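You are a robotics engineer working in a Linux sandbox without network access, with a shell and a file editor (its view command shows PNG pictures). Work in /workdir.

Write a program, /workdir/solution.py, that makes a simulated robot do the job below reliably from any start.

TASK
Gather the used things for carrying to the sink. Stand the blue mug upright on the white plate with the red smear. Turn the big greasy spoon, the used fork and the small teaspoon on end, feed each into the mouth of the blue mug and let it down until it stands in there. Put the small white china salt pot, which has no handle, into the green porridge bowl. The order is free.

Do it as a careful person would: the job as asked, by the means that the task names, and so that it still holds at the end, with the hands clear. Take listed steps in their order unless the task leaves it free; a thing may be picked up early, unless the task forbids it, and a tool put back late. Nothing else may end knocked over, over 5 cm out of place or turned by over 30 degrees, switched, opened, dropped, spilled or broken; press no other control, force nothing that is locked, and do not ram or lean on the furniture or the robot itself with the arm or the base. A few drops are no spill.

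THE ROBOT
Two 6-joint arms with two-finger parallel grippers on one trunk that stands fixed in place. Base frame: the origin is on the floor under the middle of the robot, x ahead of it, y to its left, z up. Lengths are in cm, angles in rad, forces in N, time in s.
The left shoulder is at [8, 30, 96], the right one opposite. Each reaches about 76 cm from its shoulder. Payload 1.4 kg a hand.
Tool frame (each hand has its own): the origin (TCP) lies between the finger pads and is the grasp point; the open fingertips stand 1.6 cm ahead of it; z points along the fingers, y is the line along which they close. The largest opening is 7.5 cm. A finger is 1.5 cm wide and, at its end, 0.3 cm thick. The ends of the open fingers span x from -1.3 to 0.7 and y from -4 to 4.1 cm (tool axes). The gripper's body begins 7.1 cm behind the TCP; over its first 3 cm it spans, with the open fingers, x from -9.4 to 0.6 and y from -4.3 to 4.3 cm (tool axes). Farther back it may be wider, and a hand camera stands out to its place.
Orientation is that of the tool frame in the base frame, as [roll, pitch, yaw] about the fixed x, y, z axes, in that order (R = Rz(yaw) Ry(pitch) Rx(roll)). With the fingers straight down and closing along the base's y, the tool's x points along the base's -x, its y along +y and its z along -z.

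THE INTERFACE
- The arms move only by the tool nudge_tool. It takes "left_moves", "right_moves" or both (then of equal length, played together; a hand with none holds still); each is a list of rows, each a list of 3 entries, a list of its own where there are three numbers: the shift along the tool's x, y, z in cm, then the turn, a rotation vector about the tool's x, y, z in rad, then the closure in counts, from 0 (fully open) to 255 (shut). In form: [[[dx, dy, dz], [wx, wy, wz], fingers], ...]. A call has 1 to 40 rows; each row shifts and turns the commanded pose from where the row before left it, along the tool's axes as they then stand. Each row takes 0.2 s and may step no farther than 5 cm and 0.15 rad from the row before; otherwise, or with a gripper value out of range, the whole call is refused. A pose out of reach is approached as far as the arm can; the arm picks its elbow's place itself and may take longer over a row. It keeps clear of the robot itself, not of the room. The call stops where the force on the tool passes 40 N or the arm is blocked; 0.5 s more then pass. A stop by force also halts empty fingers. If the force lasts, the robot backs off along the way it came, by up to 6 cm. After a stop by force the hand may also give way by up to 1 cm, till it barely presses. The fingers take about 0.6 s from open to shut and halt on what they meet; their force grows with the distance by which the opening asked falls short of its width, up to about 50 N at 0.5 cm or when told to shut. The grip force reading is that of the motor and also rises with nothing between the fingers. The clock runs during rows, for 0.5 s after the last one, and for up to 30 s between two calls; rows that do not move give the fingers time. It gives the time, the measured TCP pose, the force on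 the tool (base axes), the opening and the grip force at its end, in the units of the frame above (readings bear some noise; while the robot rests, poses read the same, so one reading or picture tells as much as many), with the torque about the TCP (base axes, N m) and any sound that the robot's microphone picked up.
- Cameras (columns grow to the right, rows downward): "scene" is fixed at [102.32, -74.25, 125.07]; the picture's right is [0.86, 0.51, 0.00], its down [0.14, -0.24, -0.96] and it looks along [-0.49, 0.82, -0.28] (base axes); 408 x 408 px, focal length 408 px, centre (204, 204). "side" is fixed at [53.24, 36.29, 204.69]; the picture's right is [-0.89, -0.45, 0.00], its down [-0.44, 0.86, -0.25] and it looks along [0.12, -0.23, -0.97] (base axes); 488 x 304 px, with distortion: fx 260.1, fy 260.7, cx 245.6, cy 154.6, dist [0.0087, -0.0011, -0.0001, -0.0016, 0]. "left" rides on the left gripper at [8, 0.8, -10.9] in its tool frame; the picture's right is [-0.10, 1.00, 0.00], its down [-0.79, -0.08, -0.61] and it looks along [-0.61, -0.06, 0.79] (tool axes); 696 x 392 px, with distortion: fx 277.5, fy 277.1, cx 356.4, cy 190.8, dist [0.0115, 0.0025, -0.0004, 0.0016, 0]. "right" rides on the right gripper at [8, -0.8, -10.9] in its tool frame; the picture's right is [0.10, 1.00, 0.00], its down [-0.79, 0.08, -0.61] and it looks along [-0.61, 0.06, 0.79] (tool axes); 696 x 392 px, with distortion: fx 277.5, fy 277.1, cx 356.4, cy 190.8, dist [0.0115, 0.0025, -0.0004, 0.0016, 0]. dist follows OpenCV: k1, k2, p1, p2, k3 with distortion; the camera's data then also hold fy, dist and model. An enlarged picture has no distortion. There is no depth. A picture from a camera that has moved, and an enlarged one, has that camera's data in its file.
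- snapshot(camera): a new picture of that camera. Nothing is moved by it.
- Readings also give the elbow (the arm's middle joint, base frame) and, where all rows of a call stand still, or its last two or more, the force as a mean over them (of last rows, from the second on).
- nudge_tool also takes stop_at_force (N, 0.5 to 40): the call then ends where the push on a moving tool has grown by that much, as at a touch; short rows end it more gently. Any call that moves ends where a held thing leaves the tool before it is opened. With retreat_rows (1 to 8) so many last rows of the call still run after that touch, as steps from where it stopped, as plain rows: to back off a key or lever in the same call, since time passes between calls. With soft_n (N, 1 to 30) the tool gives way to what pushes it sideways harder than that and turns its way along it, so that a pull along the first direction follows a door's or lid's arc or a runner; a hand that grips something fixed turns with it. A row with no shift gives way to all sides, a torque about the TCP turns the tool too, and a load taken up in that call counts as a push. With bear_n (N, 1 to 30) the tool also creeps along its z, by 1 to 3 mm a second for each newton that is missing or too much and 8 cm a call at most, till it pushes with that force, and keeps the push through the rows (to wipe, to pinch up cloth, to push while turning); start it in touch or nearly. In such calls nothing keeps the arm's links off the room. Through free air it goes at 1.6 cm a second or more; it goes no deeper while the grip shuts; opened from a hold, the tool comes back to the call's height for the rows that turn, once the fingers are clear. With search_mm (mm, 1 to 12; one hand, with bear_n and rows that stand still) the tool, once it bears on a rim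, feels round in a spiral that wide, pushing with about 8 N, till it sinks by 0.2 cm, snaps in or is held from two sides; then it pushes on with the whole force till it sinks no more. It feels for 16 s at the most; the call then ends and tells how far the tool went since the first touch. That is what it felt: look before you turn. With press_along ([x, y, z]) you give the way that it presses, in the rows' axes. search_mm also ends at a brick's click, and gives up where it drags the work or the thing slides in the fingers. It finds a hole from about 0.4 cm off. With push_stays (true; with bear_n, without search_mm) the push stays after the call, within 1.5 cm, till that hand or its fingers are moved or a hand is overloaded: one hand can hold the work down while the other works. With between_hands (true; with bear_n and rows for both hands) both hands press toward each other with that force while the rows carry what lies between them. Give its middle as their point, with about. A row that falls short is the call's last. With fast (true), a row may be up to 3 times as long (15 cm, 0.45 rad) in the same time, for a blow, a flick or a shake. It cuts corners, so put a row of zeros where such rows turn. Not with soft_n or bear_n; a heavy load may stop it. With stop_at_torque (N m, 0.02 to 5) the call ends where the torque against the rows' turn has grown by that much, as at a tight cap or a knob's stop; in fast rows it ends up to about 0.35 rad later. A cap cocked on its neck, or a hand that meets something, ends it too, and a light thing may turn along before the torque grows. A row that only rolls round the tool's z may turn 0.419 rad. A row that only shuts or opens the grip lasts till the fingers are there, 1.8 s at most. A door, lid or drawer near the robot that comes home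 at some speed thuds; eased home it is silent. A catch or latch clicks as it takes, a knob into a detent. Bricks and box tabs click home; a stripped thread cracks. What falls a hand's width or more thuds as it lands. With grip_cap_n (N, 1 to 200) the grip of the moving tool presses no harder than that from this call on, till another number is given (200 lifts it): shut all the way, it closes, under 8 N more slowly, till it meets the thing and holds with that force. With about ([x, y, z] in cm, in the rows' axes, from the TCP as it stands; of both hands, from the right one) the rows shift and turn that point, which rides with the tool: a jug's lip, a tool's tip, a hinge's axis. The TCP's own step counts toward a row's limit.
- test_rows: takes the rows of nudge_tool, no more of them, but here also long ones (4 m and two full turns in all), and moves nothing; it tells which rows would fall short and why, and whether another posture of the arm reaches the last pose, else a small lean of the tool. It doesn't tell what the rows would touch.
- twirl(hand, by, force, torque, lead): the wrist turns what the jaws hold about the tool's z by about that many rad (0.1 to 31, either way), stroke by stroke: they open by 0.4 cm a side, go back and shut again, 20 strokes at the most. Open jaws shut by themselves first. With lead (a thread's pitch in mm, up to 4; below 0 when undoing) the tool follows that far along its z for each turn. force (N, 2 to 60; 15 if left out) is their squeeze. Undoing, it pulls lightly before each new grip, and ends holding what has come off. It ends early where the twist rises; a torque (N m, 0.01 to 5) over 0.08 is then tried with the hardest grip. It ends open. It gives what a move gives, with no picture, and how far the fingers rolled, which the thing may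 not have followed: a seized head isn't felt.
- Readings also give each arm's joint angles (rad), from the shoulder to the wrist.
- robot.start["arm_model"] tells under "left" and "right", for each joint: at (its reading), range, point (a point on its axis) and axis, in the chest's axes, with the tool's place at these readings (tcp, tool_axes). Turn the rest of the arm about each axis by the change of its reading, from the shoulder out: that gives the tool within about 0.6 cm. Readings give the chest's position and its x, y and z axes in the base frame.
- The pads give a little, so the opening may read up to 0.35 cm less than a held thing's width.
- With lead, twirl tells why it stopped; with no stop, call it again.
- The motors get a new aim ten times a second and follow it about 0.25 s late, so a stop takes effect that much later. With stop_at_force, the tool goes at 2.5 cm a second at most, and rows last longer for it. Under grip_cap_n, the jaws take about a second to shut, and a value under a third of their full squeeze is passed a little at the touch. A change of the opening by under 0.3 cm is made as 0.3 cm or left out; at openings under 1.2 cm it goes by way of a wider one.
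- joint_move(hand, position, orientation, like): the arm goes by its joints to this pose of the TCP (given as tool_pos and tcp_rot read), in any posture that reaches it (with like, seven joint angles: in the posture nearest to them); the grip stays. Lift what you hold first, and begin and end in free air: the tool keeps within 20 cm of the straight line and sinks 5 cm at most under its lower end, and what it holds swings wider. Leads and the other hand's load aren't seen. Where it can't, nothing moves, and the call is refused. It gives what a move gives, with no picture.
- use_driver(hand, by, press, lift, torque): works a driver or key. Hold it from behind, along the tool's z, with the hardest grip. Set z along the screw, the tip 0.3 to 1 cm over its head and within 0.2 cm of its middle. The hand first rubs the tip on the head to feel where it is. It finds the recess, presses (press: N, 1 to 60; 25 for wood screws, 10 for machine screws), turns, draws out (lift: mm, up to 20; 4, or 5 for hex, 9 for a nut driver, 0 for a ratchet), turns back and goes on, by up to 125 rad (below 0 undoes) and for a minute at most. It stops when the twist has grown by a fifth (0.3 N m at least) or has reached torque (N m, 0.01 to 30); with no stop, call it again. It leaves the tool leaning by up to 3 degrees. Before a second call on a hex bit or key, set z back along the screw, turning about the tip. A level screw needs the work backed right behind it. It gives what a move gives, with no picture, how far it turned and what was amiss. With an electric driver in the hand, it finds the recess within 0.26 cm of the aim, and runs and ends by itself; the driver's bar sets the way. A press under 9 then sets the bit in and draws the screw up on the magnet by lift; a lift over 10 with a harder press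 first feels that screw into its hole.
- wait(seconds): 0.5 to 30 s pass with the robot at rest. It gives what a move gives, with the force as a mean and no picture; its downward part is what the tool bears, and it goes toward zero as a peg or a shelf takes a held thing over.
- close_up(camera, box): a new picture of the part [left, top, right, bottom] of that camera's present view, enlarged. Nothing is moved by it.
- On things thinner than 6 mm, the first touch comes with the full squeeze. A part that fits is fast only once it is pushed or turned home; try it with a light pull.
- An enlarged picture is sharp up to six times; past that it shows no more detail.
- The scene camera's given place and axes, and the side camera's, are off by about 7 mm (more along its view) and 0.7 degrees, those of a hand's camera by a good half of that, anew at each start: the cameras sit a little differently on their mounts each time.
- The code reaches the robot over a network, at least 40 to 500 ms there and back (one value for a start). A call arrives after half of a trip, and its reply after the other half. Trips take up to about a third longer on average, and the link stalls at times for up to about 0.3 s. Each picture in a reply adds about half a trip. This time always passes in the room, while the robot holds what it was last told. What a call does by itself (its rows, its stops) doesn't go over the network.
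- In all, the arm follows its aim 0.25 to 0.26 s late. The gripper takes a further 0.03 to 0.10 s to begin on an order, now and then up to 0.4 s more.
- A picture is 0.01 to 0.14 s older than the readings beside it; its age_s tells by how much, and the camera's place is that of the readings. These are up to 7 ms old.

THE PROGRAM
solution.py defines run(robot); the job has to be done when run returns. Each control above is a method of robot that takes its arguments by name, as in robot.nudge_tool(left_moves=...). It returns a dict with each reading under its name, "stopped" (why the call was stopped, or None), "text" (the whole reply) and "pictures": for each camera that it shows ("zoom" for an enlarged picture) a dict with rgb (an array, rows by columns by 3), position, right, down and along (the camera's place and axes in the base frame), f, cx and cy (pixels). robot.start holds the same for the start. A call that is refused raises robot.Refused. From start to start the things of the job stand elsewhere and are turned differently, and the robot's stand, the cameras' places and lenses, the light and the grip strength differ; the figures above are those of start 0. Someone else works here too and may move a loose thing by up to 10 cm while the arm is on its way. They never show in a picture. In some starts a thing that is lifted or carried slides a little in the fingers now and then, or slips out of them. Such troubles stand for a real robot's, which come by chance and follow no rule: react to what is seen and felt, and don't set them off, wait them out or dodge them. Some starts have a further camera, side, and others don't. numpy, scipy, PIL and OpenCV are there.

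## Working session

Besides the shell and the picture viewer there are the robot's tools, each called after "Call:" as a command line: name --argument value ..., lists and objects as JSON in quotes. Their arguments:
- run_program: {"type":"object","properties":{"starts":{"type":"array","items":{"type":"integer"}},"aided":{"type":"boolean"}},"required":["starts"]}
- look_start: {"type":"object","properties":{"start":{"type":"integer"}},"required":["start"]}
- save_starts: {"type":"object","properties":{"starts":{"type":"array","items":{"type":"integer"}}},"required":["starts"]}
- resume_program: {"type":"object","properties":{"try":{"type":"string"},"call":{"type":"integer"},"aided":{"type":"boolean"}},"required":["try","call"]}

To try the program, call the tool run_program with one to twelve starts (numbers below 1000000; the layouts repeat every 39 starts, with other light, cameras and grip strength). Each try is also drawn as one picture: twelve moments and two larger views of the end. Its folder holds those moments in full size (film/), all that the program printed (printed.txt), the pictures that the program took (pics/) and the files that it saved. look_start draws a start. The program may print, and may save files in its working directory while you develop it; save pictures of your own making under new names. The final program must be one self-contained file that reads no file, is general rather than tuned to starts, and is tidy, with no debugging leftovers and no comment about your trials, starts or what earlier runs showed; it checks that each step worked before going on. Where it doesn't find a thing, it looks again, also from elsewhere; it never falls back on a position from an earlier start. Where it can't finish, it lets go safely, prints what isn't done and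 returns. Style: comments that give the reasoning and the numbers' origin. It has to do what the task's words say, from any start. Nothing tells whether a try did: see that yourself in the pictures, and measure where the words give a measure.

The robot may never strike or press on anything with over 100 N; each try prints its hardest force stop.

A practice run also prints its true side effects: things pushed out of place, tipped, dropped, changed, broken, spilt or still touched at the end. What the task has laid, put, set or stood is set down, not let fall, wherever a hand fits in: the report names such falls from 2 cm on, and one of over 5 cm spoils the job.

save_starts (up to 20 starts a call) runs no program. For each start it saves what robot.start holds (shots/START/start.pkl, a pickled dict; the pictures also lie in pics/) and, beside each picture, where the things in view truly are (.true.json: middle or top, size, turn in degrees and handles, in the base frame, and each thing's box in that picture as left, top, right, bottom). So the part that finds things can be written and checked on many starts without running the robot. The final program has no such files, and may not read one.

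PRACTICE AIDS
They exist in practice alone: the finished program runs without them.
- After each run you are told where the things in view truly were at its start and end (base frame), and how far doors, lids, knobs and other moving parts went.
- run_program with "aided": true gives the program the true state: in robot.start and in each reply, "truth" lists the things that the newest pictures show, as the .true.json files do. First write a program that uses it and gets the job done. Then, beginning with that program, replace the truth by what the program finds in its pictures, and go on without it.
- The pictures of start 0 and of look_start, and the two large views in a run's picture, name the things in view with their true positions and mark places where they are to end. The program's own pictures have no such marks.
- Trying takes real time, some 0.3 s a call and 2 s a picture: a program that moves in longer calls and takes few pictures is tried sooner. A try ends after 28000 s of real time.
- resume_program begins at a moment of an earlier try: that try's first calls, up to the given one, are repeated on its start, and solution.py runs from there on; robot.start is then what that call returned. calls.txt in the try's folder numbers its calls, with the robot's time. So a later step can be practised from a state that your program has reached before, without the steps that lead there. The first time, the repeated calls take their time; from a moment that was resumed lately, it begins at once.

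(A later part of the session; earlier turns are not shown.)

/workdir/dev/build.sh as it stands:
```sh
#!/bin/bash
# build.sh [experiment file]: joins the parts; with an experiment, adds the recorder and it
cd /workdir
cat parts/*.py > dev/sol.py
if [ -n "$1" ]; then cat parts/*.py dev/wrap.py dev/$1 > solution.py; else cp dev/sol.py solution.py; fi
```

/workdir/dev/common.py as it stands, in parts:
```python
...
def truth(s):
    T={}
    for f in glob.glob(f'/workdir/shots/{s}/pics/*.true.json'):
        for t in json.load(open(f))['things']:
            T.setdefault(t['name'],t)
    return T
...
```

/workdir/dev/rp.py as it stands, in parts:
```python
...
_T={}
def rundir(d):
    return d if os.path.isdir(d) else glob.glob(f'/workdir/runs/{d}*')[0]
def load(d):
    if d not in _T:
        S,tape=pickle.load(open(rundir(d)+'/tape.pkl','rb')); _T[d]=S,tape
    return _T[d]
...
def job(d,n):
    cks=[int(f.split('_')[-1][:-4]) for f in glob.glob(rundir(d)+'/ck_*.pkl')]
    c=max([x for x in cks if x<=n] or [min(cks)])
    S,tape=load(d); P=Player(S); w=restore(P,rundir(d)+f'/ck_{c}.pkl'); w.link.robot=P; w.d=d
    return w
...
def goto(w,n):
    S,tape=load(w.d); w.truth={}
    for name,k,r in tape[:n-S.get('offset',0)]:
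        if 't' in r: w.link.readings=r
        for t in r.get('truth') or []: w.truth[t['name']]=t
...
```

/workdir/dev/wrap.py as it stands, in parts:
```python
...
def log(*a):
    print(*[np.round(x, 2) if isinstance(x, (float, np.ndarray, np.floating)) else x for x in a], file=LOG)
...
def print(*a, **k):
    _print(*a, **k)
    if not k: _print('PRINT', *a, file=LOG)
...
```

Call:
run_program --starts '[237,276,315,162,164,165,167,169,170,172,173,176]' --aided true

```text
start 237: the program ran to its end; ended at 837 s after 389 calls; force stops 0; side effects: none; picture: runs/030_start237/film.png
truly, at the start (base frame, cm): used mug middle [79.9, -17.4, 94.7], turned -17.0 degrees; used side plate middle [57.0, 15.0, 91.0], turned -90.0 degrees; greasy spoon middle [46.0, -6.0, 90.9], turned 162.0 degrees; teaspoon middle [46.6, -19.6, 90.7], turned -129.0 degrees; used fork middle [52.8, 34.7, 91.1], turned 170.0 degrees; china salt pot middle [45.2, 56.4, 93.7], turned 28.0 degrees; porridge bowl middle [73.1, 45.5, 93.4], turned 76.0 degrees; top drawer middle [62.5, -26.6, 77.4], slid to 0.0 (shut 0.0, open 42.0); dish brush middle [67.2, -40.0, 92.0], turned -86.0 degrees; right crockery cupboard door middle [42.7, 21.5, 49.0], turned to 0.0 degrees (shut 0.0, open 90.0); second drawer middle [62.4, -26.6, 60.9], slid to 0.0 (shut 0.0, open 42.0); mug of coffee middle [74.0, 26.5, 94.7], turned -120.0 degrees
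truly, at the end (base frame, cm): used mug middle [58.6, 14.1, 95.4], turned -41.0 degrees; used side plate middle [57.0, 15.0, 91.0], turned -90.0 degrees; greasy spoon middle [60.0, 15.2, 99.1], turned -175.0 degrees; mug dirty top [57.2, 15.3, 91.3], turned -41.0 degrees; teaspoon middle [58.1, 15.5, 97.7], turned -164.0 degrees; used fork middle [59.8, 15.9, 99.4], turned -166.0 degrees; china salt pot middle [74.0, 45.5, 94.5], turned 39.0 degrees; porridge bowl middle [73.1, 45.5, 93.4], turned 76.0 degrees
truly, parts that move: top drawer slides from 0 (shut) to 420 (open) mm: 0 at the start, 0 to 0 on the way, 0 at the end; right crockery cupboard door turns from 0 (shut) to 90 (open) degrees: 0 at the start, 0 to 0 on the way, 0 at the end; second drawer slides from 0 (shut) to 420 (open) mm: 0 at the start, 0 to 0 on the way, 0 at the end; kitchen scale tare button slides from 0 (shut) to 2 (open) mm: -0 at the start, -0 to -0 on the way, -0 at the end; dial turns from 0 (shut) to 355 (open) degrees: 0 at the start, 0 to 0 on the way, 0 at the end; blender speed dial turns from 0 (shut) to 120 (open) degrees: 0 at the start, 0 to 0 on the way, 0 at the end; kettle switch turns from 0 (shut) to 14 (open) degrees: 0 at the start, 0 to 0 on the way, 0 at the end; kettle lid turns from 0 (shut) to 82 (open) degrees: -0 at the start, -0 to -0 on the way, -0 at the end
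Setback: the big spoon is not where it was.

start 276: the program ran to its end; ended at 961 s after 416 calls; force stops 0; side effects: none; picture: runs/030_start276/film.png
truly, at the start (base frame, cm): used mug middle [79.9, -17.4, 94.7], turned -17.0 degrees; used side plate middle [57.0, 15.0, 91.0], turned -90.0 degrees; greasy spoon middle [46.0, -6.0, 90.9], turned 162.0 degrees; mug dirty top [78.2, -16.9, 90.7], turned -17.0 degrees; teaspoon middle [46.6, -19.6, 90.7], turned -129.0 degrees; used fork middle [52.8, 34.7, 91.1], turned 170.0 degrees; china salt pot middle [45.2, 56.4, 93.7], turned 28.0 degrees; porridge bowl middle [73.1, 45.5, 93.4], turned 76.0 degrees; top drawer middle [62.5, -26.6, 77.4], slid to 0.0 (shut 0.0, open 42.0); dish brush middle [67.2, -40.0, 92.0], turned -86.0 degrees; second drawer middle [62.4, -26.6, 60.9], slid to 0.0 (shut 0.0, open 42.0); right crockery cupboard door middle [42.7, 21.5, 49.0], turned to 0.0 degrees (shut 0.0, open 90.0); mug of coffee middle [74.0, 26.5, 94.7], turned -120.0 degrees
truly, at the end (base frame, cm): used mug middle [58.1, 13.9, 95.4], turned -64.0 degrees; used side plate middle [57.0, 15.0, 91.0], turned -90.0 degrees; greasy spoon middle [59.9, 16.9, 99.2], turned -159.0 degrees; mug dirty top [57.4, 15.5, 91.3], turned -64.0 degrees; teaspoon middle [58.2, 15.7, 97.6], turned -163.0 degrees; used fork middle [60.0, 15.5, 99.4], turned -175.0 degrees; china salt pot middle [72.8, 45.8, 94.5], turned 54.0 degrees; porridge bowl middle [73.1, 45.5, 93.4], turned 77.0 degrees
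truly, parts that move: top drawer slides from 0 (shut) to 420 (open) mm: 0 at the start, 0 to 0 on the way, 0 at the end; second drawer slides from 0 (shut) to 420 (open) mm: 0 at the start, 0 to 0 on the way, 0 at the end; right crockery cupboard door turns from 0 (shut) to 90 (open) degrees: 0 at the start, 0 to 0 on the way, 0 at the end; kitchen scale tare button slides from 0 (shut) to 2 (open) mm: -0 at the start, -0 to -0 on the way, -0 at the end; dial turns from 0 (shut) to 355 (open) degrees: 0 at the start, 0 to 0 on the way, 0 at the end; blender speed dial turns from 0 (shut) to 120 (open) degrees: 0 at the start, 0 to 0 on the way, 0 at the end; spray bottle trigger turns from 0 (shut) to 20 (open) degrees: -0 at the start, -0 to -0 on the way, -0 at the end; kettle switch turns from 0 (shut) to 14 (open) degrees: 0 at the start, 0 to 0 on the way, 0 at the end
Setback: the right arm was stopped: stopped in row 1 (right hand): the held thing left the tool; the commanded pose is now the measured one.
Setback: the right arm was stopped: stopped in row 8 (right hand): the held thing left the tool; the commanded pose is now the measured one.

start 315: the program ran to its end; ended at 758 s after 359 calls; force stops 0; side effects: none; picture: runs/030_start315/film.png
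truly, at the start (base frame, cm): used mug middle [79.9, -17.4, 94.7], turned -17.0 degrees; used side plate middle [57.0, 15.0, 91.0], turned -90.0 degrees; greasy spoon middle [46.0, -6.0, 90.9], turned 162.0 degrees; mug dirty top [78.2, -16.9, 90.7], turned -17.0 degrees; teaspoon middle [46.6, -19.6, 90.7], turned -129.0 degrees; used fork middle [52.8, 34.7, 91.1], turned 170.0 degrees; china salt pot middle [45.2, 56.4, 93.7], turned 28.0 degrees; porridge bowl middle [73.1, 45.5, 93.4], turned 76.0 degrees; top drawer middle [62.5, -26.6, 77.4], slid to 0.0 (shut 0.0, open 42.0); dish brush middle [67.2, -40.0, 92.0], turned -86.0 degrees; second drawer middle [62.4, -26.6, 60.9], slid to 0.0 (shut 0.0, open 42.0); right crockery cupboard door middle [42.7, 21.5, 49.0], turned to 0.0 degrees (shut 0.0, open 90.0); mug of coffee middle [74.0, 26.5, 94.7], turned -120.0 degrees
truly, at the end (base frame, cm): used mug middle [58.8, 14.5, 95.4], turned -25.0 degrees; used side plate middle [57.0, 15.0, 91.0], turned -90.0 degrees; greasy spoon middle [59.6, 16.6, 99.1], turned -156.0 degrees; mug dirty top [57.2, 15.2, 91.3], turned -25.0 degrees; teaspoon middle [57.7, 16.1, 97.7], turned -155.0 degrees; used fork middle [59.8, 15.8, 99.4], turned -166.0 degrees; china salt pot middle [72.8, 45.4, 94.5], turned 76.0 degrees; porridge bowl middle [73.1, 45.5, 93.4], turned 77.0 degrees
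truly, parts that move: top drawer slides from 0 (shut) to 420 (open) mm: 0 at the start, 0 to 0 on the way, 0 at the end; second drawer slides from 0 (shut) to 420 (open) mm: 0 at the start, 0 to 0 on the way, 0 at the end; right crockery cupboard door turns from 0 (shut) to 90 (open) degrees: 0 at the start, 0 to 0 on the way, 0 at the end; kitchen scale tare button slides from 0 (shut) to 2 (open) mm: -0 at the start, -0 to -0 on the way, -0 at the end; dial turns from 0 (shut) to 355 (open) degrees: 0 at the start, 0 to 0 on the way, 0 at the end; kettle switch turns from 0 (shut) to 14 (open) degrees: 0 at the start, 0 to 0 on the way, 0 at the end; blender speed dial turns from 0 (shut) to 120 (open) degrees: 0 at the start, 0 to 0 on the way, 0 at the end; spray bottle trigger turns from 0 (shut) to 20 (open) degrees: -0 at the start, -0 to -0 on the way, -0 at the end

start 162: the program ran to its end; ended at 593 s after 339 calls; force stops 0; side effects: none; picture: runs/030_start162/film.png
truly, at the start (base frame, cm): used mug middle [65.9, -27.3, 94.7], turned -135.0 degrees; used side plate middle [54.5, 1.9, 91.0], turned -169.0 degrees; greasy spoon middle [47.0, -24.0, 90.9], turned 95.0 degrees; mug dirty top [67.2, -26.0, 90.7], turned -135.0 degrees; teaspoon middle [55.3, -22.5, 90.7], turned 87.0 degrees; used fork middle [51.0, 24.4, 91.1], turned 2.0 degrees; china salt pot middle [47.6, 42.6, 93.7], turned -151.0 degrees; porridge bowl middle [68.5, 35.8, 93.4], turned -6.0 degrees; top drawer middle [62.5, -36.6, 77.4], slid to 0.0 (shut 0.0, open 42.0); second drawer middle [62.4, -36.6, 60.9], slid to 0.0 (shut 0.0, open 42.0); dish brush middle [67.2, -50.0, 92.0], turned -86.0 degrees
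truly, at the end (base frame, cm): used mug middle [54.9, 0.5, 95.4], turned -93.0 degrees; used side plate middle [54.5, 1.9, 91.0], turned -169.0 degrees; greasy spoon middle [57.8, 1.5, 99.4], turned 135.0 degrees; mug dirty top [55.0, 2.3, 91.3], turned -93.0 degrees; teaspoon middle [55.9, 2.4, 97.5], turned -178.0 degrees; used fork middle [56.9, 0.4, 99.4], turned 139.0 degrees; china salt pot middle [68.9, 35.8, 94.5], turned -135.0 degrees; porridge bowl middle [68.5, 35.8, 93.4], turned -6.0 degrees
truly, parts that move: top drawer slides from 0 (shut) to 420 (open) mm: 0 at the start, 0 to 0 on the way, 0 at the end; second drawer slides from 0 (shut) to 420 (open) mm: 0 at the start, 0 to 0 on the way, 0 at the end; kitchen scale tare button slides from 0 (shut) to 2 (open) mm: -0 at the start, -0 to -0 on the way, -0 at the end; dial turns from 0 (shut) to 355 (open) degrees: 0 at the start, 0 to 0 on the way, 0 at the end; blender speed dial turns from 0 (shut) to 120 (open) degrees: 0 at the start, 0 to 0 on the way, 0 at the end; kettle switch turns from 0 (shut) to 14 (open) degrees: 0 at the start, 0 to 0 on the way, 0 at the end; kettle lid turns from 0 (shut) to 82 (open) degrees: -0 at the start, -0 to -0 on the way, -0 at the end
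Setback: the big spoon is not where it was.

start 164: the program ran to its end; ended at 445 s after 245 calls; force stops 0; side effects: none; picture: runs/030_start164/film.png
truly, at the start (base frame, cm): used mug middle [67.4, -39.7, 94.7], turned 59.0 degrees; used side plate middle [46.6, -10.6, 91.0], turned -176.0 degrees; greasy spoon middle [54.1, -35.1, 90.9], turned -114.0 degrees; mug dirty top [66.5, -41.2, 90.7], turned 59.0 degrees; teaspoon middle [41.8, -42.7, 90.7], turned 117.0 degrees; used fork middle [47.9, 8.7, 91.1], turned 2.0 degrees; china salt pot middle [43.7, 22.6, 93.7], turned 51.0 degrees; porridge bowl middle [72.0, 20.2, 93.4], turned 18.0 degrees; left crockery cupboard door middle [42.7, 36.2, 49.0], turned to 0.0 degrees (shut 0.0, open 100.0); top drawer middle [62.5, -56.6, 77.4], slid to 0.0 (shut 0.0, open 42.0)
truly, at the end (base frame, cm): used mug middle [46.9, -8.6, 95.4], turned 87.0 degrees; used side plate middle [46.6, -10.6, 91.0], turned -176.0 degrees; greasy spoon middle [49.0, -11.8, 99.0], turned 159.0 degrees; mug dirty top [46.8, -10.4, 91.3], turned 87.0 degrees; teaspoon middle [47.8, -10.4, 97.4], turned 175.0 degrees; used fork middle [46.9, -7.3, 99.9], turned -68.0 degrees; china salt pot middle [72.3, 20.4, 94.5], turned 0.0 degrees; porridge bowl middle [72.0, 20.2, 93.4], turned 18.0 degrees
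truly, parts that move: left crockery cupboard door turns from 0 (shut) to 100 (open) degrees: 0 at the start, 0 to 0 on the way, 0 at the end; top drawer slides from 0 (shut) to 420 (open) mm: 0 at the start, 0 to 0 on the way, 0 at the end; kitchen scale tare button slides from 0 (shut) to 2 (open) mm: -0 at the start, -0 to -0 on the way, -0 at the end; blender speed dial turns from 0 (shut) to 120 (open) degrees: 0 at the start, 0 to 0 on the way, 0 at the end; kettle switch turns from 0 (shut) to 14 (open) degrees: 0 at the start, 0 to 0 on the way, 0 at the end; dial turns from 0 (shut) to 355 (open) degrees: 0 at the start, 0 to 0 on the way, 0 at the end; second drawer slides from 0 (shut) to 420 (open) mm: 0 at the start, 0 to 0 on the way, 0 at the end

start 165: the program ran to its end; ended at 487 s after 269 calls; force stops 0; side effects: none; picture: runs/030_start165/film.png
truly, at the start (base frame, cm): used mug middle [63.5, -24.3, 94.7], turned 119.0 degrees; used side plate middle [52.0, 0.0, 91.0], turned -90.0 degrees; greasy spoon middle [47.0, -17.0, 90.9], turned -90.0 degrees; mug dirty top [64.4, -25.9, 90.7], turned 119.0 degrees; teaspoon middle [45.0, -38.7, 90.7], turned 21.0 degrees; used fork middle [50.1, 21.4, 91.1], turned -99.0 degrees; china salt pot middle [37.9, 19.3, 93.7], turned -116.0 degrees; porridge bowl middle [62.2, 28.8, 93.4], turned -4.0 degrees; top drawer middle [57.5, -41.6, 77.4], slid to 0.0 (shut 0.0, open 42.0); second drawer middle [57.4, -41.6, 60.9], slid to 0.0 (shut 0.0, open 42.0); left crockery cupboard door middle [37.7, 51.2, 49.0], turned to 0.0 degrees (shut 0.0, open 100.0)
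truly, at the end (base frame, cm): used mug middle [51.4, 1.6, 95.4], turned 137.0 degrees; used side plate middle [52.0, 0.0, 91.0], turned -90.0 degrees; greasy spoon middle [54.2, 2.7, 99.1], turned -138.0 degrees; mug dirty top [52.7, 0.4, 91.3], turned 137.0 degrees; teaspoon middle [53.4, 0.5, 97.6], turned -166.0 degrees; used fork middle [55.4, 1.2, 99.6], turned -168.0 degrees; china salt pot middle [62.5, 28.6, 94.5], turned -57.0 degrees; porridge bowl middle [62.2, 28.8, 93.4], turned -4.0 degrees
truly, parts that move: top drawer slides from 0 (shut) to 420 (open) mm: 0 at the start, 0 to 0 on the way, 0 at the end; second drawer slides from 0 (shut) to 420 (open) mm: 0 at the start, 0 to 0 on the way, 0 at the end; left crockery cupboard door turns from 0 (shut) to 100 (open) degrees: 0 at the start, 0 to 0 on the way, 0 at the end; kitchen scale tare button slides from 0 (shut) to 2 (open) mm: -0 at the start, -0 to -0 on the way, -0 at the end; dial turns from 0 (shut) to 355 (open) degrees: 0 at the start, 0 to 0 on the way, 0 at the end; blender speed dial turns from 0 (shut) to 120 (open) degrees: 0 at the start, 0 to 0 on the way, 0 at the end; kettle switch turns from 0 (shut) to 14 (open) degrees: 0 at the start, 0 to 0 on the way, 0 at the end; kettle lid turns from 0 (shut) to 82 (open) degrees: -0 at the start, -0 to -0 on the way, -0 at the end

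start 167: the program ran to its end; ended at 647 s after 372 calls; force stops 0; side effects: none; picture: runs/030_start167/film.png
truly, at the start (base frame, cm): used mug middle [66.1, -27.8, 94.7], turned 180.0 degrees; used side plate middle [57.0, 5.0, 91.0], turned -90.0 degrees; greasy spoon middle [60.8, -10.8, 90.9], turned 169.0 degrees; teaspoon middle [47.2, -21.1, 90.7], turned 170.0 degrees; used fork middle [55.3, 33.7, 91.1], turned 82.0 degrees; china salt pot middle [45.7, 40.4, 93.7], turned 141.0 degrees; porridge bowl middle [74.2, 36.5, 93.4], turned -160.0 degrees; top drawer middle [62.5, -36.6, 77.4], slid to 0.0 (shut 0.0, open 42.0); second drawer middle [62.4, -36.6, 60.9], slid to 0.0 (shut 0.0, open 42.0); dish brush middle [67.2, -50.0, 92.0], turned -86.0 degrees
truly, at the end (base frame, cm): used mug middle [55.4, 4.5, 95.4], turned -163.0 degrees; used side plate middle [57.0, 5.0, 91.0], turned -90.0 degrees; greasy spoon middle [60.1, 4.2, 99.4], turned 153.0 degrees; mug dirty top [57.1, 5.0, 91.3], turned -163.0 degrees; teaspoon middle [58.4, 5.8, 97.6], turned 172.0 degrees; used fork middle [58.7, 2.7, 99.5], turned 117.0 degrees; china salt pot middle [74.2, 36.7, 94.5], turned 157.0 degrees; porridge bowl middle [74.2, 36.5, 93.4], turned -161.0 degrees
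truly, parts that move: top drawer slides from 0 (shut) to 420 (open) mm: 0 at the start, 0 to 0 on the way, 0 at the end; second drawer slides from 0 (shut) to 420 (open) mm: 0 at the start, 0 to 0 on the way, 0 at the end; kitchen scale tare button slides from 0 (shut) to 2 (open) mm: -0 at the start, -0 to -0 on the way, -0 at the end; blender speed dial turns from 0 (shut) to 120 (open) degrees: 0 at the start, 0 to 0 on the way, 0 at the end; dial turns from 0 (shut) to 355 (open) degrees: 0 at the start, 0 to 0 on the way, 0 at the end; kettle switch turns from 0 (shut) to 14 (open) degrees: 0 at the start, 0 to 0 on the way, 0 at the end; kettle lid turns from 0 (shut) to 82 (open) degrees: -0 at the start, -0 to -0 on the way, -0 at the end
Setback: the fork is not where it was.
Setback: the right arm was stopped: stopped in row 7 (right hand): the held thing left the tool; the commanded pose is now the measured one.

start 169: the program ran to its end; ended at 630 s after 338 calls; force stops 0; side effects: none; picture: runs/030_start169/film.png
truly, at the start (base frame, cm): used mug middle [68.9, -19.6, 94.7], turned -135.0 degrees; used side plate middle [57.0, 0.0, 91.0], turned -90.0 degrees; greasy spoon middle [45.2, -27.2, 90.9], turned 85.0 degrees; mug dirty top [70.2, -18.3, 90.7], turned -135.0 degrees; teaspoon middle [55.8, -37.3, 90.7], turned 114.0 degrees; used fork middle [48.0, 18.5, 91.1], turned -179.0 degrees; china salt pot middle [46.1, 26.2, 93.7], turned -67.0 degrees; porridge bowl middle [67.8, 38.7, 93.4], turned 171.0 degrees; top drawer middle [62.5, -41.6, 77.4], slid to 0.0 (shut 0.0, open 42.0); second drawer middle [62.4, -41.6, 60.9], slid to 0.0 (shut 0.0, open 42.0)
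truly, at the end (base frame, cm): used mug middle [56.8, -1.3, 95.4], turned -105.0 degrees; used side plate middle [57.0, 0.0, 91.0], turned -90.0 degrees; greasy spoon middle [60.0, -0.2, 99.2], turned 163.0 degrees; mug dirty top [57.2, 0.5, 91.3], turned -105.0 degrees; teaspoon middle [58.3, 0.9, 97.6], turned 176.0 degrees; used fork middle [59.6, -0.8, 99.4], turned 153.0 degrees; china salt pot middle [68.7, 38.4, 94.5], turned 17.0 degrees; porridge bowl middle [67.8, 38.7, 93.4], turned 171.0 degrees
truly, parts that move: top drawer slides from 0 (shut) to 420 (open) mm: 0 at the start, 0 to 0 on the way, 0 at the end; second drawer slides from 0 (shut) to 420 (open) mm: 0 at the start, 0 to 0 on the way, 0 at the end; kitchen scale tare button slides from 0 (shut) to 2 (open) mm: -0 at the start, -0 to -0 on the way, -0 at the end; dial turns from 0 (shut) to 355 (open) degrees: 0 at the start, 0 to 0 on the way, 0 at the end; blender speed dial turns from 0 (shut) to 120 (open) degrees: 0 at the start, 0 to 0 on the way, 0 at the end; kettle switch turns from 0 (shut) to 14 (open) degrees: 0 at the start, 0 to 0 on the way, 0 at the end; kettle lid turns from 0 (shut) to 82 (open) degrees: -0 at the start, -0 to -0 on the way, -0 at the end
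Setback: the right arm was stopped: stopped in row 7 (right hand): the held thing left the tool; the commanded pose is now the measured one.

start 170: the program ran to its end; ended at 699 s after 371 calls; force stops 0; side effects: none; picture: runs/030_start170/film.png
truly, at the start (base frame, cm): used mug middle [66.8, -29.5, 94.7], turned 157.0 degrees; used side plate middle [47.0, 5.0, 91.0], turned -90.0 degrees; greasy spoon middle [32.7, -17.3, 90.9], turned -102.0 degrees; mug dirty top [68.5, -30.2, 90.7], turned 157.0 degrees; teaspoon middle [43.7, -16.1, 90.7], turned 55.0 degrees; used fork middle [44.7, 27.3, 91.1], turned -103.0 degrees; china salt pot middle [34.6, 28.5, 93.7], turned -171.0 degrees; porridge bowl middle [63.0, 38.4, 93.4], turned 127.0 degrees; dish brush middle [57.2, -50.0, 92.0], turned -86.0 degrees; mug of coffee middle [64.0, 16.5, 94.7], turned -120.0 degrees; top drawer middle [52.5, -36.6, 77.4], slid to 0.0 (shut 0.0, open 42.0); kitchen scale tare button middle [59.7, 57.1, 91.9], slid to -0.0 (shut 0.0, open 0.2)
truly, at the end (base frame, cm): used mug middle [45.8, 5.1, 95.4], turned -179.0 degrees; used side plate middle [47.0, 5.0, 91.0], turned -90.0 degrees; greasy spoon middle [50.5, 5.7, 99.3], turned 177.0 degrees; mug dirty top [47.6, 5.1, 91.3], turned -179.0 degrees; teaspoon middle [46.9, 2.2, 98.1], turned 137.0 degrees; used fork middle [49.8, 3.7, 99.4], turned 146.0 degrees; china salt pot middle [63.3, 38.6, 94.5], turned 177.0 degrees; porridge bowl middle [63.0, 38.4, 93.4], turned 127.0 degrees; dish brush middle [57.2, -50.0, 92.0], turned -86.0 degrees
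truly, parts that move: top drawer slides from 0 (shut) to 420 (open) mm: 0 at the start, 0 to 0 on the way, 0 at the end; kitchen scale tare button slides from 0 (shut) to 2 (open) mm: -0 at the start, -0 to -0 on the way, -0 at the end; dial turns from 0 (shut) to 355 (open) degrees: 0 at the start, 0 to 0 on the way, 0 at the end; blender speed dial turns from 0 (shut) to 120 (open) degrees: 0 at the start, 0 to 0 on the way, 0 at the end; kettle switch turns from 0 (shut) to 14 (open) degrees: 0 at the start, 0 to 0 on the way, 0 at the end; kettle lid turns from 0 (shut) to 82 (open) degrees: -0 at the start, -0 to -0 on the way, -0 at the end; spray bottle trigger turns from 0 (shut) to 20 (open) degrees: -0 at the start, -0 to -0 on the way, -0 at the end
Setback: the left arm was stopped: stopped in row 9 (left hand): the held thing left the tool; the commanded pose is now the measured one.
Setback: the teaspoon does not stay put in the hand.

start 172: the program ran to its end; ended at 466 s after 234 calls; force stops 0; side effects: none; picture: runs/030_start172/film.png
truly, at the start (base frame, cm): used mug middle [65.8, -29.0, 94.7], turned 172.0 degrees; used side plate middle [52.0, 0.0, 91.0], turned -90.0 degrees; greasy spoon middle [47.0, -17.0, 90.9], turned -90.0 degrees; mug dirty top [67.6, -29.2, 90.7], turned 172.0 degrees; teaspoon middle [37.5, -24.8, 90.7], turned -87.0 degrees; used fork middle [49.7, 26.4, 91.1], turned -84.0 degrees; china salt pot middle [41.0, 30.9, 93.7], turned -130.0 degrees; porridge bowl middle [68.8, 37.0, 93.4], turned 151.0 degrees; top drawer middle [57.5, -41.6, 77.4], slid to 0.0 (shut 0.0, open 42.0); second drawer middle [57.4, -41.6, 60.9], slid to 0.0 (shut 0.0, open 42.0)
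truly, at the end (base frame, cm): used mug middle [51.4, 0.0, 95.4], turned -159.0 degrees; used side plate middle [52.0, 0.0, 91.0], turned -90.0 degrees; greasy spoon middle [55.9, 0.0, 99.2], turned 159.0 degrees; mug dirty top [53.1, 0.7, 91.3], turned -159.0 degrees; teaspoon middle [54.2, 1.3, 97.6], turned 174.0 degrees; used fork middle [55.2, -0.8, 99.4], turned 144.0 degrees; china salt pot middle [69.6, 37.3, 94.5], turned -103.0 degrees; porridge bowl middle [68.8, 37.0, 93.4], turned 151.0 degrees
truly, parts that move: top drawer slides from 0 (shut) to 420 (open) mm: 0 at the start, 0 to 0 on the way, 0 at the end; second drawer slides from 0 (shut) to 420 (open) mm: 0 at the start, 0 to 0 on the way, 0 at the end; kitchen scale tare button slides from 0 (shut) to 2 (open) mm: -0 at the start, -0 to -0 on the way, -0 at the end; blender speed dial turns from 0 (shut) to 120 (open) degrees: 0 at the start, 0 to 0 on the way, 0 at the end; dial turns from 0 (shut) to 355 (open) degrees: 0 at the start, 0 to 0 on the way, 0 at the end; kettle switch turns from 0 (shut) to 14 (open) degrees: 0 at the start, 0 to 0 on the way, 0 at the end; kettle lid turns from 0 (shut) to 82 (open) degrees: -0 at the start, -0 to -0 on the way, -0 at the end

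start 173: the program ran to its end; ended at 509 s after 257 calls; force stops 0; side effects: none; picture: runs/030_start173/film.png
truly, at the start (base frame, cm): used mug middle [71.3, -31.8, 94.7], turned 155.0 degrees; used side plate middle [48.0, -7.6, 91.0], turned 8.0 degrees; greasy spoon middle [49.5, -28.3, 90.9], turned 156.0 degrees; mug dirty top [72.9, -32.6, 90.7], turned 155.0 degrees; teaspoon middle [53.7, -41.4, 90.7], turned 158.0 degrees; used fork middle [54.3, 14.5, 91.1], turned -90.0 degrees; china salt pot middle [45.3, 33.4, 93.7], turned 135.0 degrees; porridge bowl middle [72.2, 29.5, 93.4], turned 128.0 degrees; top drawer middle [62.5, -46.6, 77.4], slid to 0.0 (shut 0.0, open 42.0); kitchen scale tare button middle [69.7, 47.1, 91.9], slid to -0.0 (shut 0.0, open 0.2); left crockery cupboard door middle [42.7, 46.2, 49.0], turned to 0.0 degrees (shut 0.0, open 100.0)
truly, at the end (base frame, cm): used mug middle [47.0, -7.7, 95.4], turned -172.0 degrees; used side plate middle [48.0, -7.6, 91.0], turned 8.0 degrees; greasy spoon middle [51.5, -8.4, 99.2], turned 152.0 degrees; mug dirty top [48.8, -7.5, 91.3], turned -172.0 degrees; teaspoon middle [50.0, -7.0, 97.6], turned 166.0 degrees; used fork middle [50.7, -9.3, 99.4], turned 135.0 degrees; china salt pot middle [72.6, 29.6, 94.5], turned 124.0 degrees; porridge bowl middle [72.2, 29.5, 93.4], turned 128.0 degrees
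truly, parts that move: top drawer slides from 0 (shut) to 420 (open) mm: 0 at the start, 0 to 0 on the way, 0 at the end; kitchen scale tare button slides from 0 (shut) to 2 (open) mm: -0 at the start, -0 to -0 on the way, -0 at the end; left crockery cupboard door turns from 0 (shut) to 100 (open) degrees: 0 at the start, 0 to 0 on the way, 0 at the end; kettle switch turns from 0 (shut) to 14 (open) degrees: 0 at the start, 0 to 0 on the way, 0 at the end; dial turns from 0 (shut) to 355 (open) degrees: 0 at the start, 0 to 0 on the way, 0 at the end; blender speed dial turns from 0 (shut) to 120 (open) degrees: 0 at the start, 0 to 0 on the way, 0 at the end; spray bottle trigger turns from 0 (shut) to 20 (open) degrees: -0 at the start, -0 to -0 on the way, -0 at the end; second drawer slides from 0 (shut) to 420 (open) mm: 0 at the start, 0 to 0 on the way, 0 at the end

start 176: the program ran to its end; ended at 479 s after 226 calls; force stops 0; side effects: none; picture: runs/030_start176/film.png
truly, at the start (base frame, cm): used mug middle [65.4, -19.9, 94.7], turned -140.0 degrees; used side plate middle [52.0, 0.0, 91.0], turned -90.0 degrees; greasy spoon middle [37.2, -22.0, 90.9], turned -88.0 degrees; mug dirty top [66.8, -18.7, 90.7], turned -140.0 degrees; teaspoon middle [48.9, -16.7, 90.7], turned 171.0 degrees; used fork middle [44.2, 17.5, 91.1], turned -24.0 degrees; china salt pot middle [45.3, 30.6, 93.7], turned -27.0 degrees; porridge bowl middle [63.1, 35.7, 93.4], turned -28.0 degrees; top drawer middle [57.5, -41.6, 77.4], slid to 0.0 (shut 0.0, open 42.0); mug of coffee middle [69.0, 11.5, 94.7], turned -120.0 degrees; second drawer middle [57.4, -41.6, 60.9], slid to 0.0 (shut 0.0, open 42.0); kitchen scale tare button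 middle [64.7, 52.1, 91.9], slid to -0.0 (shut 0.0, open 0.2); right crockery cupboard door middle [37.7, 6.5, 49.0], turned to 0.0 degrees (shut 0.0, open 90.0); side plate middle [55.0, 28.0, 51.8], turned -101.0 degrees
truly, at the end (base frame, cm): used mug middle [51.4, -1.2, 95.4], turned -117.0 degrees; used side plate middle [52.0, 0.0, 91.0], turned -90.0 degrees; greasy spoon middle [55.3, 0.4, 99.3], turned -166.0 degrees; mug dirty top [52.2, 0.4, 91.3], turned -117.0 degrees; teaspoon middle [53.1, 1.8, 97.6], turned 167.0 degrees; used fork middle [54.5, 1.9, 99.5], turned -146.0 degrees; china salt pot middle [63.4, 36.0, 94.5], turned -8.0 degrees; porridge bowl middle [63.1, 35.7, 93.4], turned -29.0 degrees
truly, parts that move: top drawer slides from 0 (shut) to 420 (open) mm: 0 at the start, 0 to 0 on the way, 0 at the end; second drawer slides from 0 (shut) to 420 (open) mm: 0 at the start, 0 to 0 on the way, 0 at the end; kitchen scale tare button slides from 0 (shut) to 2 (open) mm: -0 at the start, -0 to -0 on the way, -0 at the end; right crockery cupboard door turns from 0 (shut) to 90 (open) degrees: 0 at the start, 0 to 0 on the way, 0 at the end; blender speed dial turns from 0 (shut) to 120 (open) degrees: 0 at the start, 0 to 0 on the way, 0 at the end; dial turns from 0 (shut) to 355 (open) degrees: 0 at the start, 0 to 0 on the way, 0 at the end; kettle switch turns from 0 (shut) to 14 (open) degrees: 0 at the start, 0 to 0 on the way, 0 at the end; kettle lid turns from 0 (shut) to 82 (open) degrees: -0 at the start, -0 to -0 on the way, -0 at the end
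```

```bash
cd /workdir/dev; cat > t_rake.py <<'E'
from rp import *
import re,rp
for d in ('030_start237','030_start276','030_start315'):
    L=open(rundir(d)+'/log.txt').read(); w=job(d,60); S,tape=load(d)
    for m in re.finditer(r'(\d+)-(\d+) draw_mug\(\w+ (\w+)',L):
        b=int(m[2]); o=[]
        for n in (b-2,b,b+3):
            goto(w,n); t=w.truth['used mug']; o.append('%s y%.0f t%.0f'%(t['centre'][:2],t['yaw'],t['tilt']))
        print(d[-3:],m[3],' -> '.join(o))
    rp._T.clear()
E
OMP_NUM_THREADS=1 python3 t_rake.py; grep -E 'BROUGHT|SETBACK|in mug|NOT IN' ../runs/030_start170/log.txt | cut -c1-150; ls ../runs/030_start170/film; grep -l CRASH ../runs/030*/printed.txt; grep -c 'NOT IN MUG' ../runs/030*/log.txt | tr '\n' ' '
```

```text
237 Rake [77.7, -13.3] y-50 t0 -> [77.7, -13.3] y-50 t0 -> [77.7, -13.3] y-50 t0
237 Rake [74.9, -9.0] y-69 t0 -> [74.8, -8.9] y-70 t0 -> [74.8, -8.9] y-70 t0
237 EarHold [70.7, -11.3] y-32 t14 -> [70.9, -11.9] y-50 t0 -> [70.9, -11.9] y-50 t0
276 Rake [77.9, -13.6] y-47 t0 -> [77.8, -13.6] y-47 t0 -> [77.8, -13.6] y-47 t0
276 Rake [74.4, -9.1] y-79 t0 -> [74.3, -9.1] y-81 t0 -> [74.3, -9.1] y-81 t0
276 EarHold [67.1, -7.4] y-84 t8 -> [67.1, -8.4] y-111 t0 -> [67.1, -8.4] y-111 t0
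315 Rake [77.6, -13.4] y-46 t0 -> [77.6, -13.4] y-46 t0 -> [77.6, -13.4] y-46 t0
315 Rake [72.7, -9.2] y-64 t0 -> [72.1, -9.1] y-70 t0 -> [72.1, -9.1] y-70 t0
BROUGHT salt pot True t 176.3 TRUE [63.3, 38.6, 94.5] y177.0 t0
BROUGHT blue mug True t 233.3 TRUE [45.8, 5.1, 95.4] y-179.0 t0
152 put_in(left) SETBACK the left arm was stopped: stopped in row 9 (left hand): the held thing left the tool; the commanded pose is now the measured 
  in mug 0.40 before 0.05 ERR [ 0.6 -0.2  0.6] y146.0 t60
BROUGHT fork True t 409.9 TRUE [49.8, 3.7, 99.4] y146.0 t60
  in mug 0.38 before 0.06 ERR [-0.3  0.1 -0.3] y177.0 t55
BROUGHT big spoon True t 475.6 TRUE [50.5, 5.7, 99.3] y177.0 t55
285 put_in(right) SETBACK the teaspoon does not stay put in the hand
NOT IN MUG teaspoon TRUE [46.9, 2.2, 98.1] y137.0 t86
BROUGHT teaspoon False t 578.9 TRUE [46.9, 2.2, 98.1] y137.0 t86
  in mug 0.42 before 0.00 ERR [ 2.9  3.8 -0.4] y137.0 t86
BROUGHT teaspoon True t 685.5 TRUE [46.9, 2.2, 98.1] y137.0 t86
00_0s.png
01_16s.png
02_47s.png
03_84s.png
04_138s.png
05_172s.png
06_219s.png
07_275s.png
08_363s.png
09_474s.png
10_592s.png
11_699s.png
../runs/030_start162/log.txt:0 ../runs/030_start164/log.txt:0 ../runs/030_start165/log.txt:0 ../runs/030_start167/log.txt:0 ../runs/030_start169/log.txt:0 ../runs/030_start170/log.txt:1 ../runs/030_start172/log.txt:0 ../runs/030_start173/log.txt:0 ../runs/030_start176/log.txt:0 ../runs/030_start237/log.txt:0 ../runs/030_start276/log.txt:0 ../runs/030_start315/log.txt:0 
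```

View /workdir/runs/030_start170/film.png

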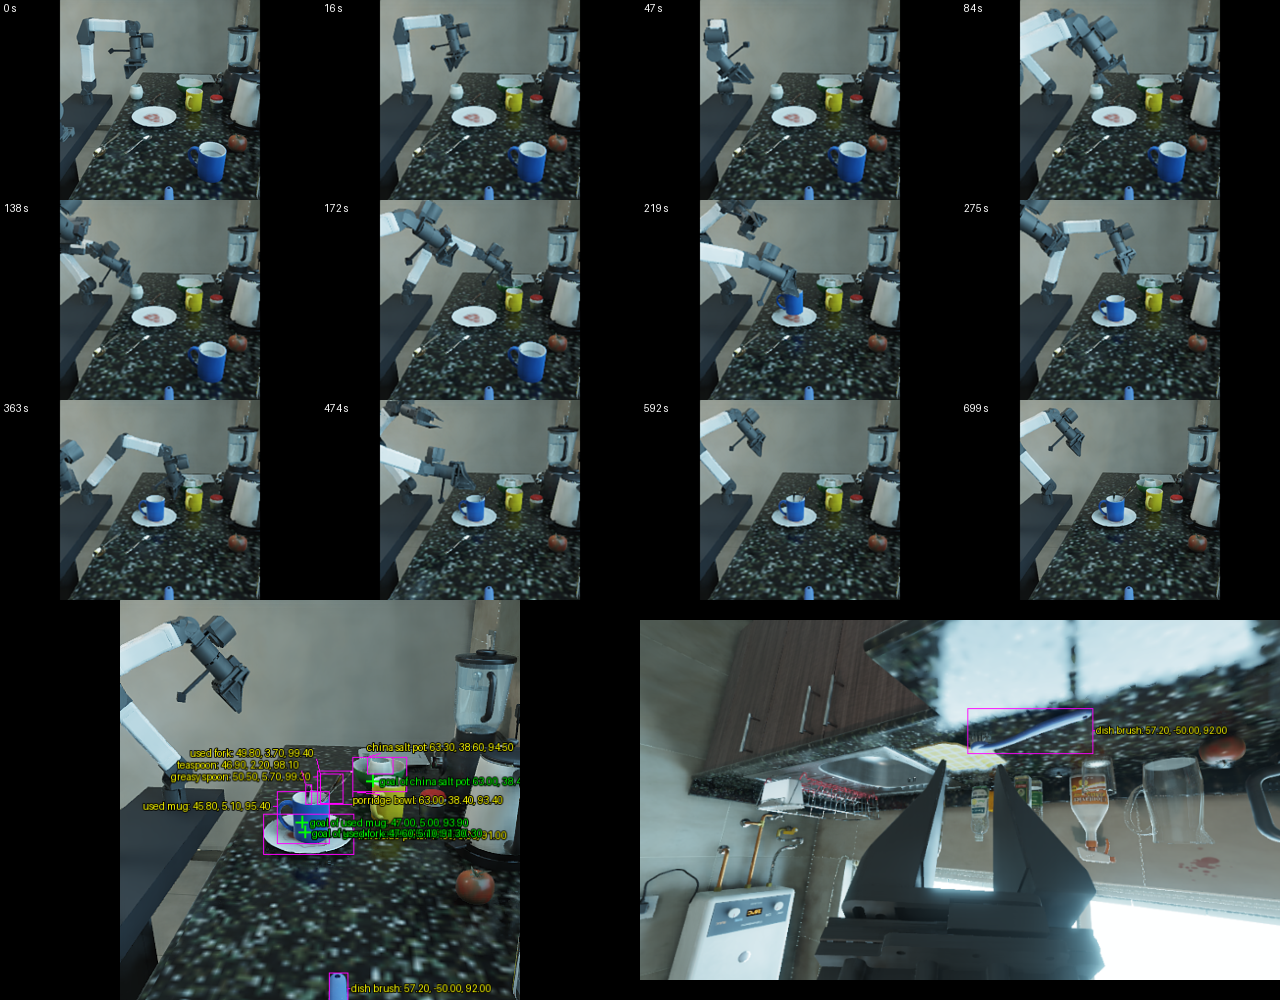

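```bash
cd /workdir; dev/build.sh; wc -l solution.py; grep -n '.\{111,\}' parts/*.py | head; python3 dev/unused.py; python3 -c "import ast,sys; ast.parse(open('solution.py').read()); print('ok')"; grep -n -i 'truth\|pickle\|open(\|imwrite\|debug\|trial\|start [0-9]' solution.py | head -20
```

```text
2275 solution.py
arg outline eye 922
arg seats thing 1661
arg seats gap 1661
arg tools ground 1679
arg way_out tools 1690
arg tools ground 1700
arg way_out poses 1711
arg tools ground 1732
arg way_out poses 1741
arg drawn inward 1746
arg drawn u 1746
arg tools thing 1761
arg tools ground 1761
arg way_out poses 1772
arg tools heading 1784
arg way_out poses 1803
ok
```

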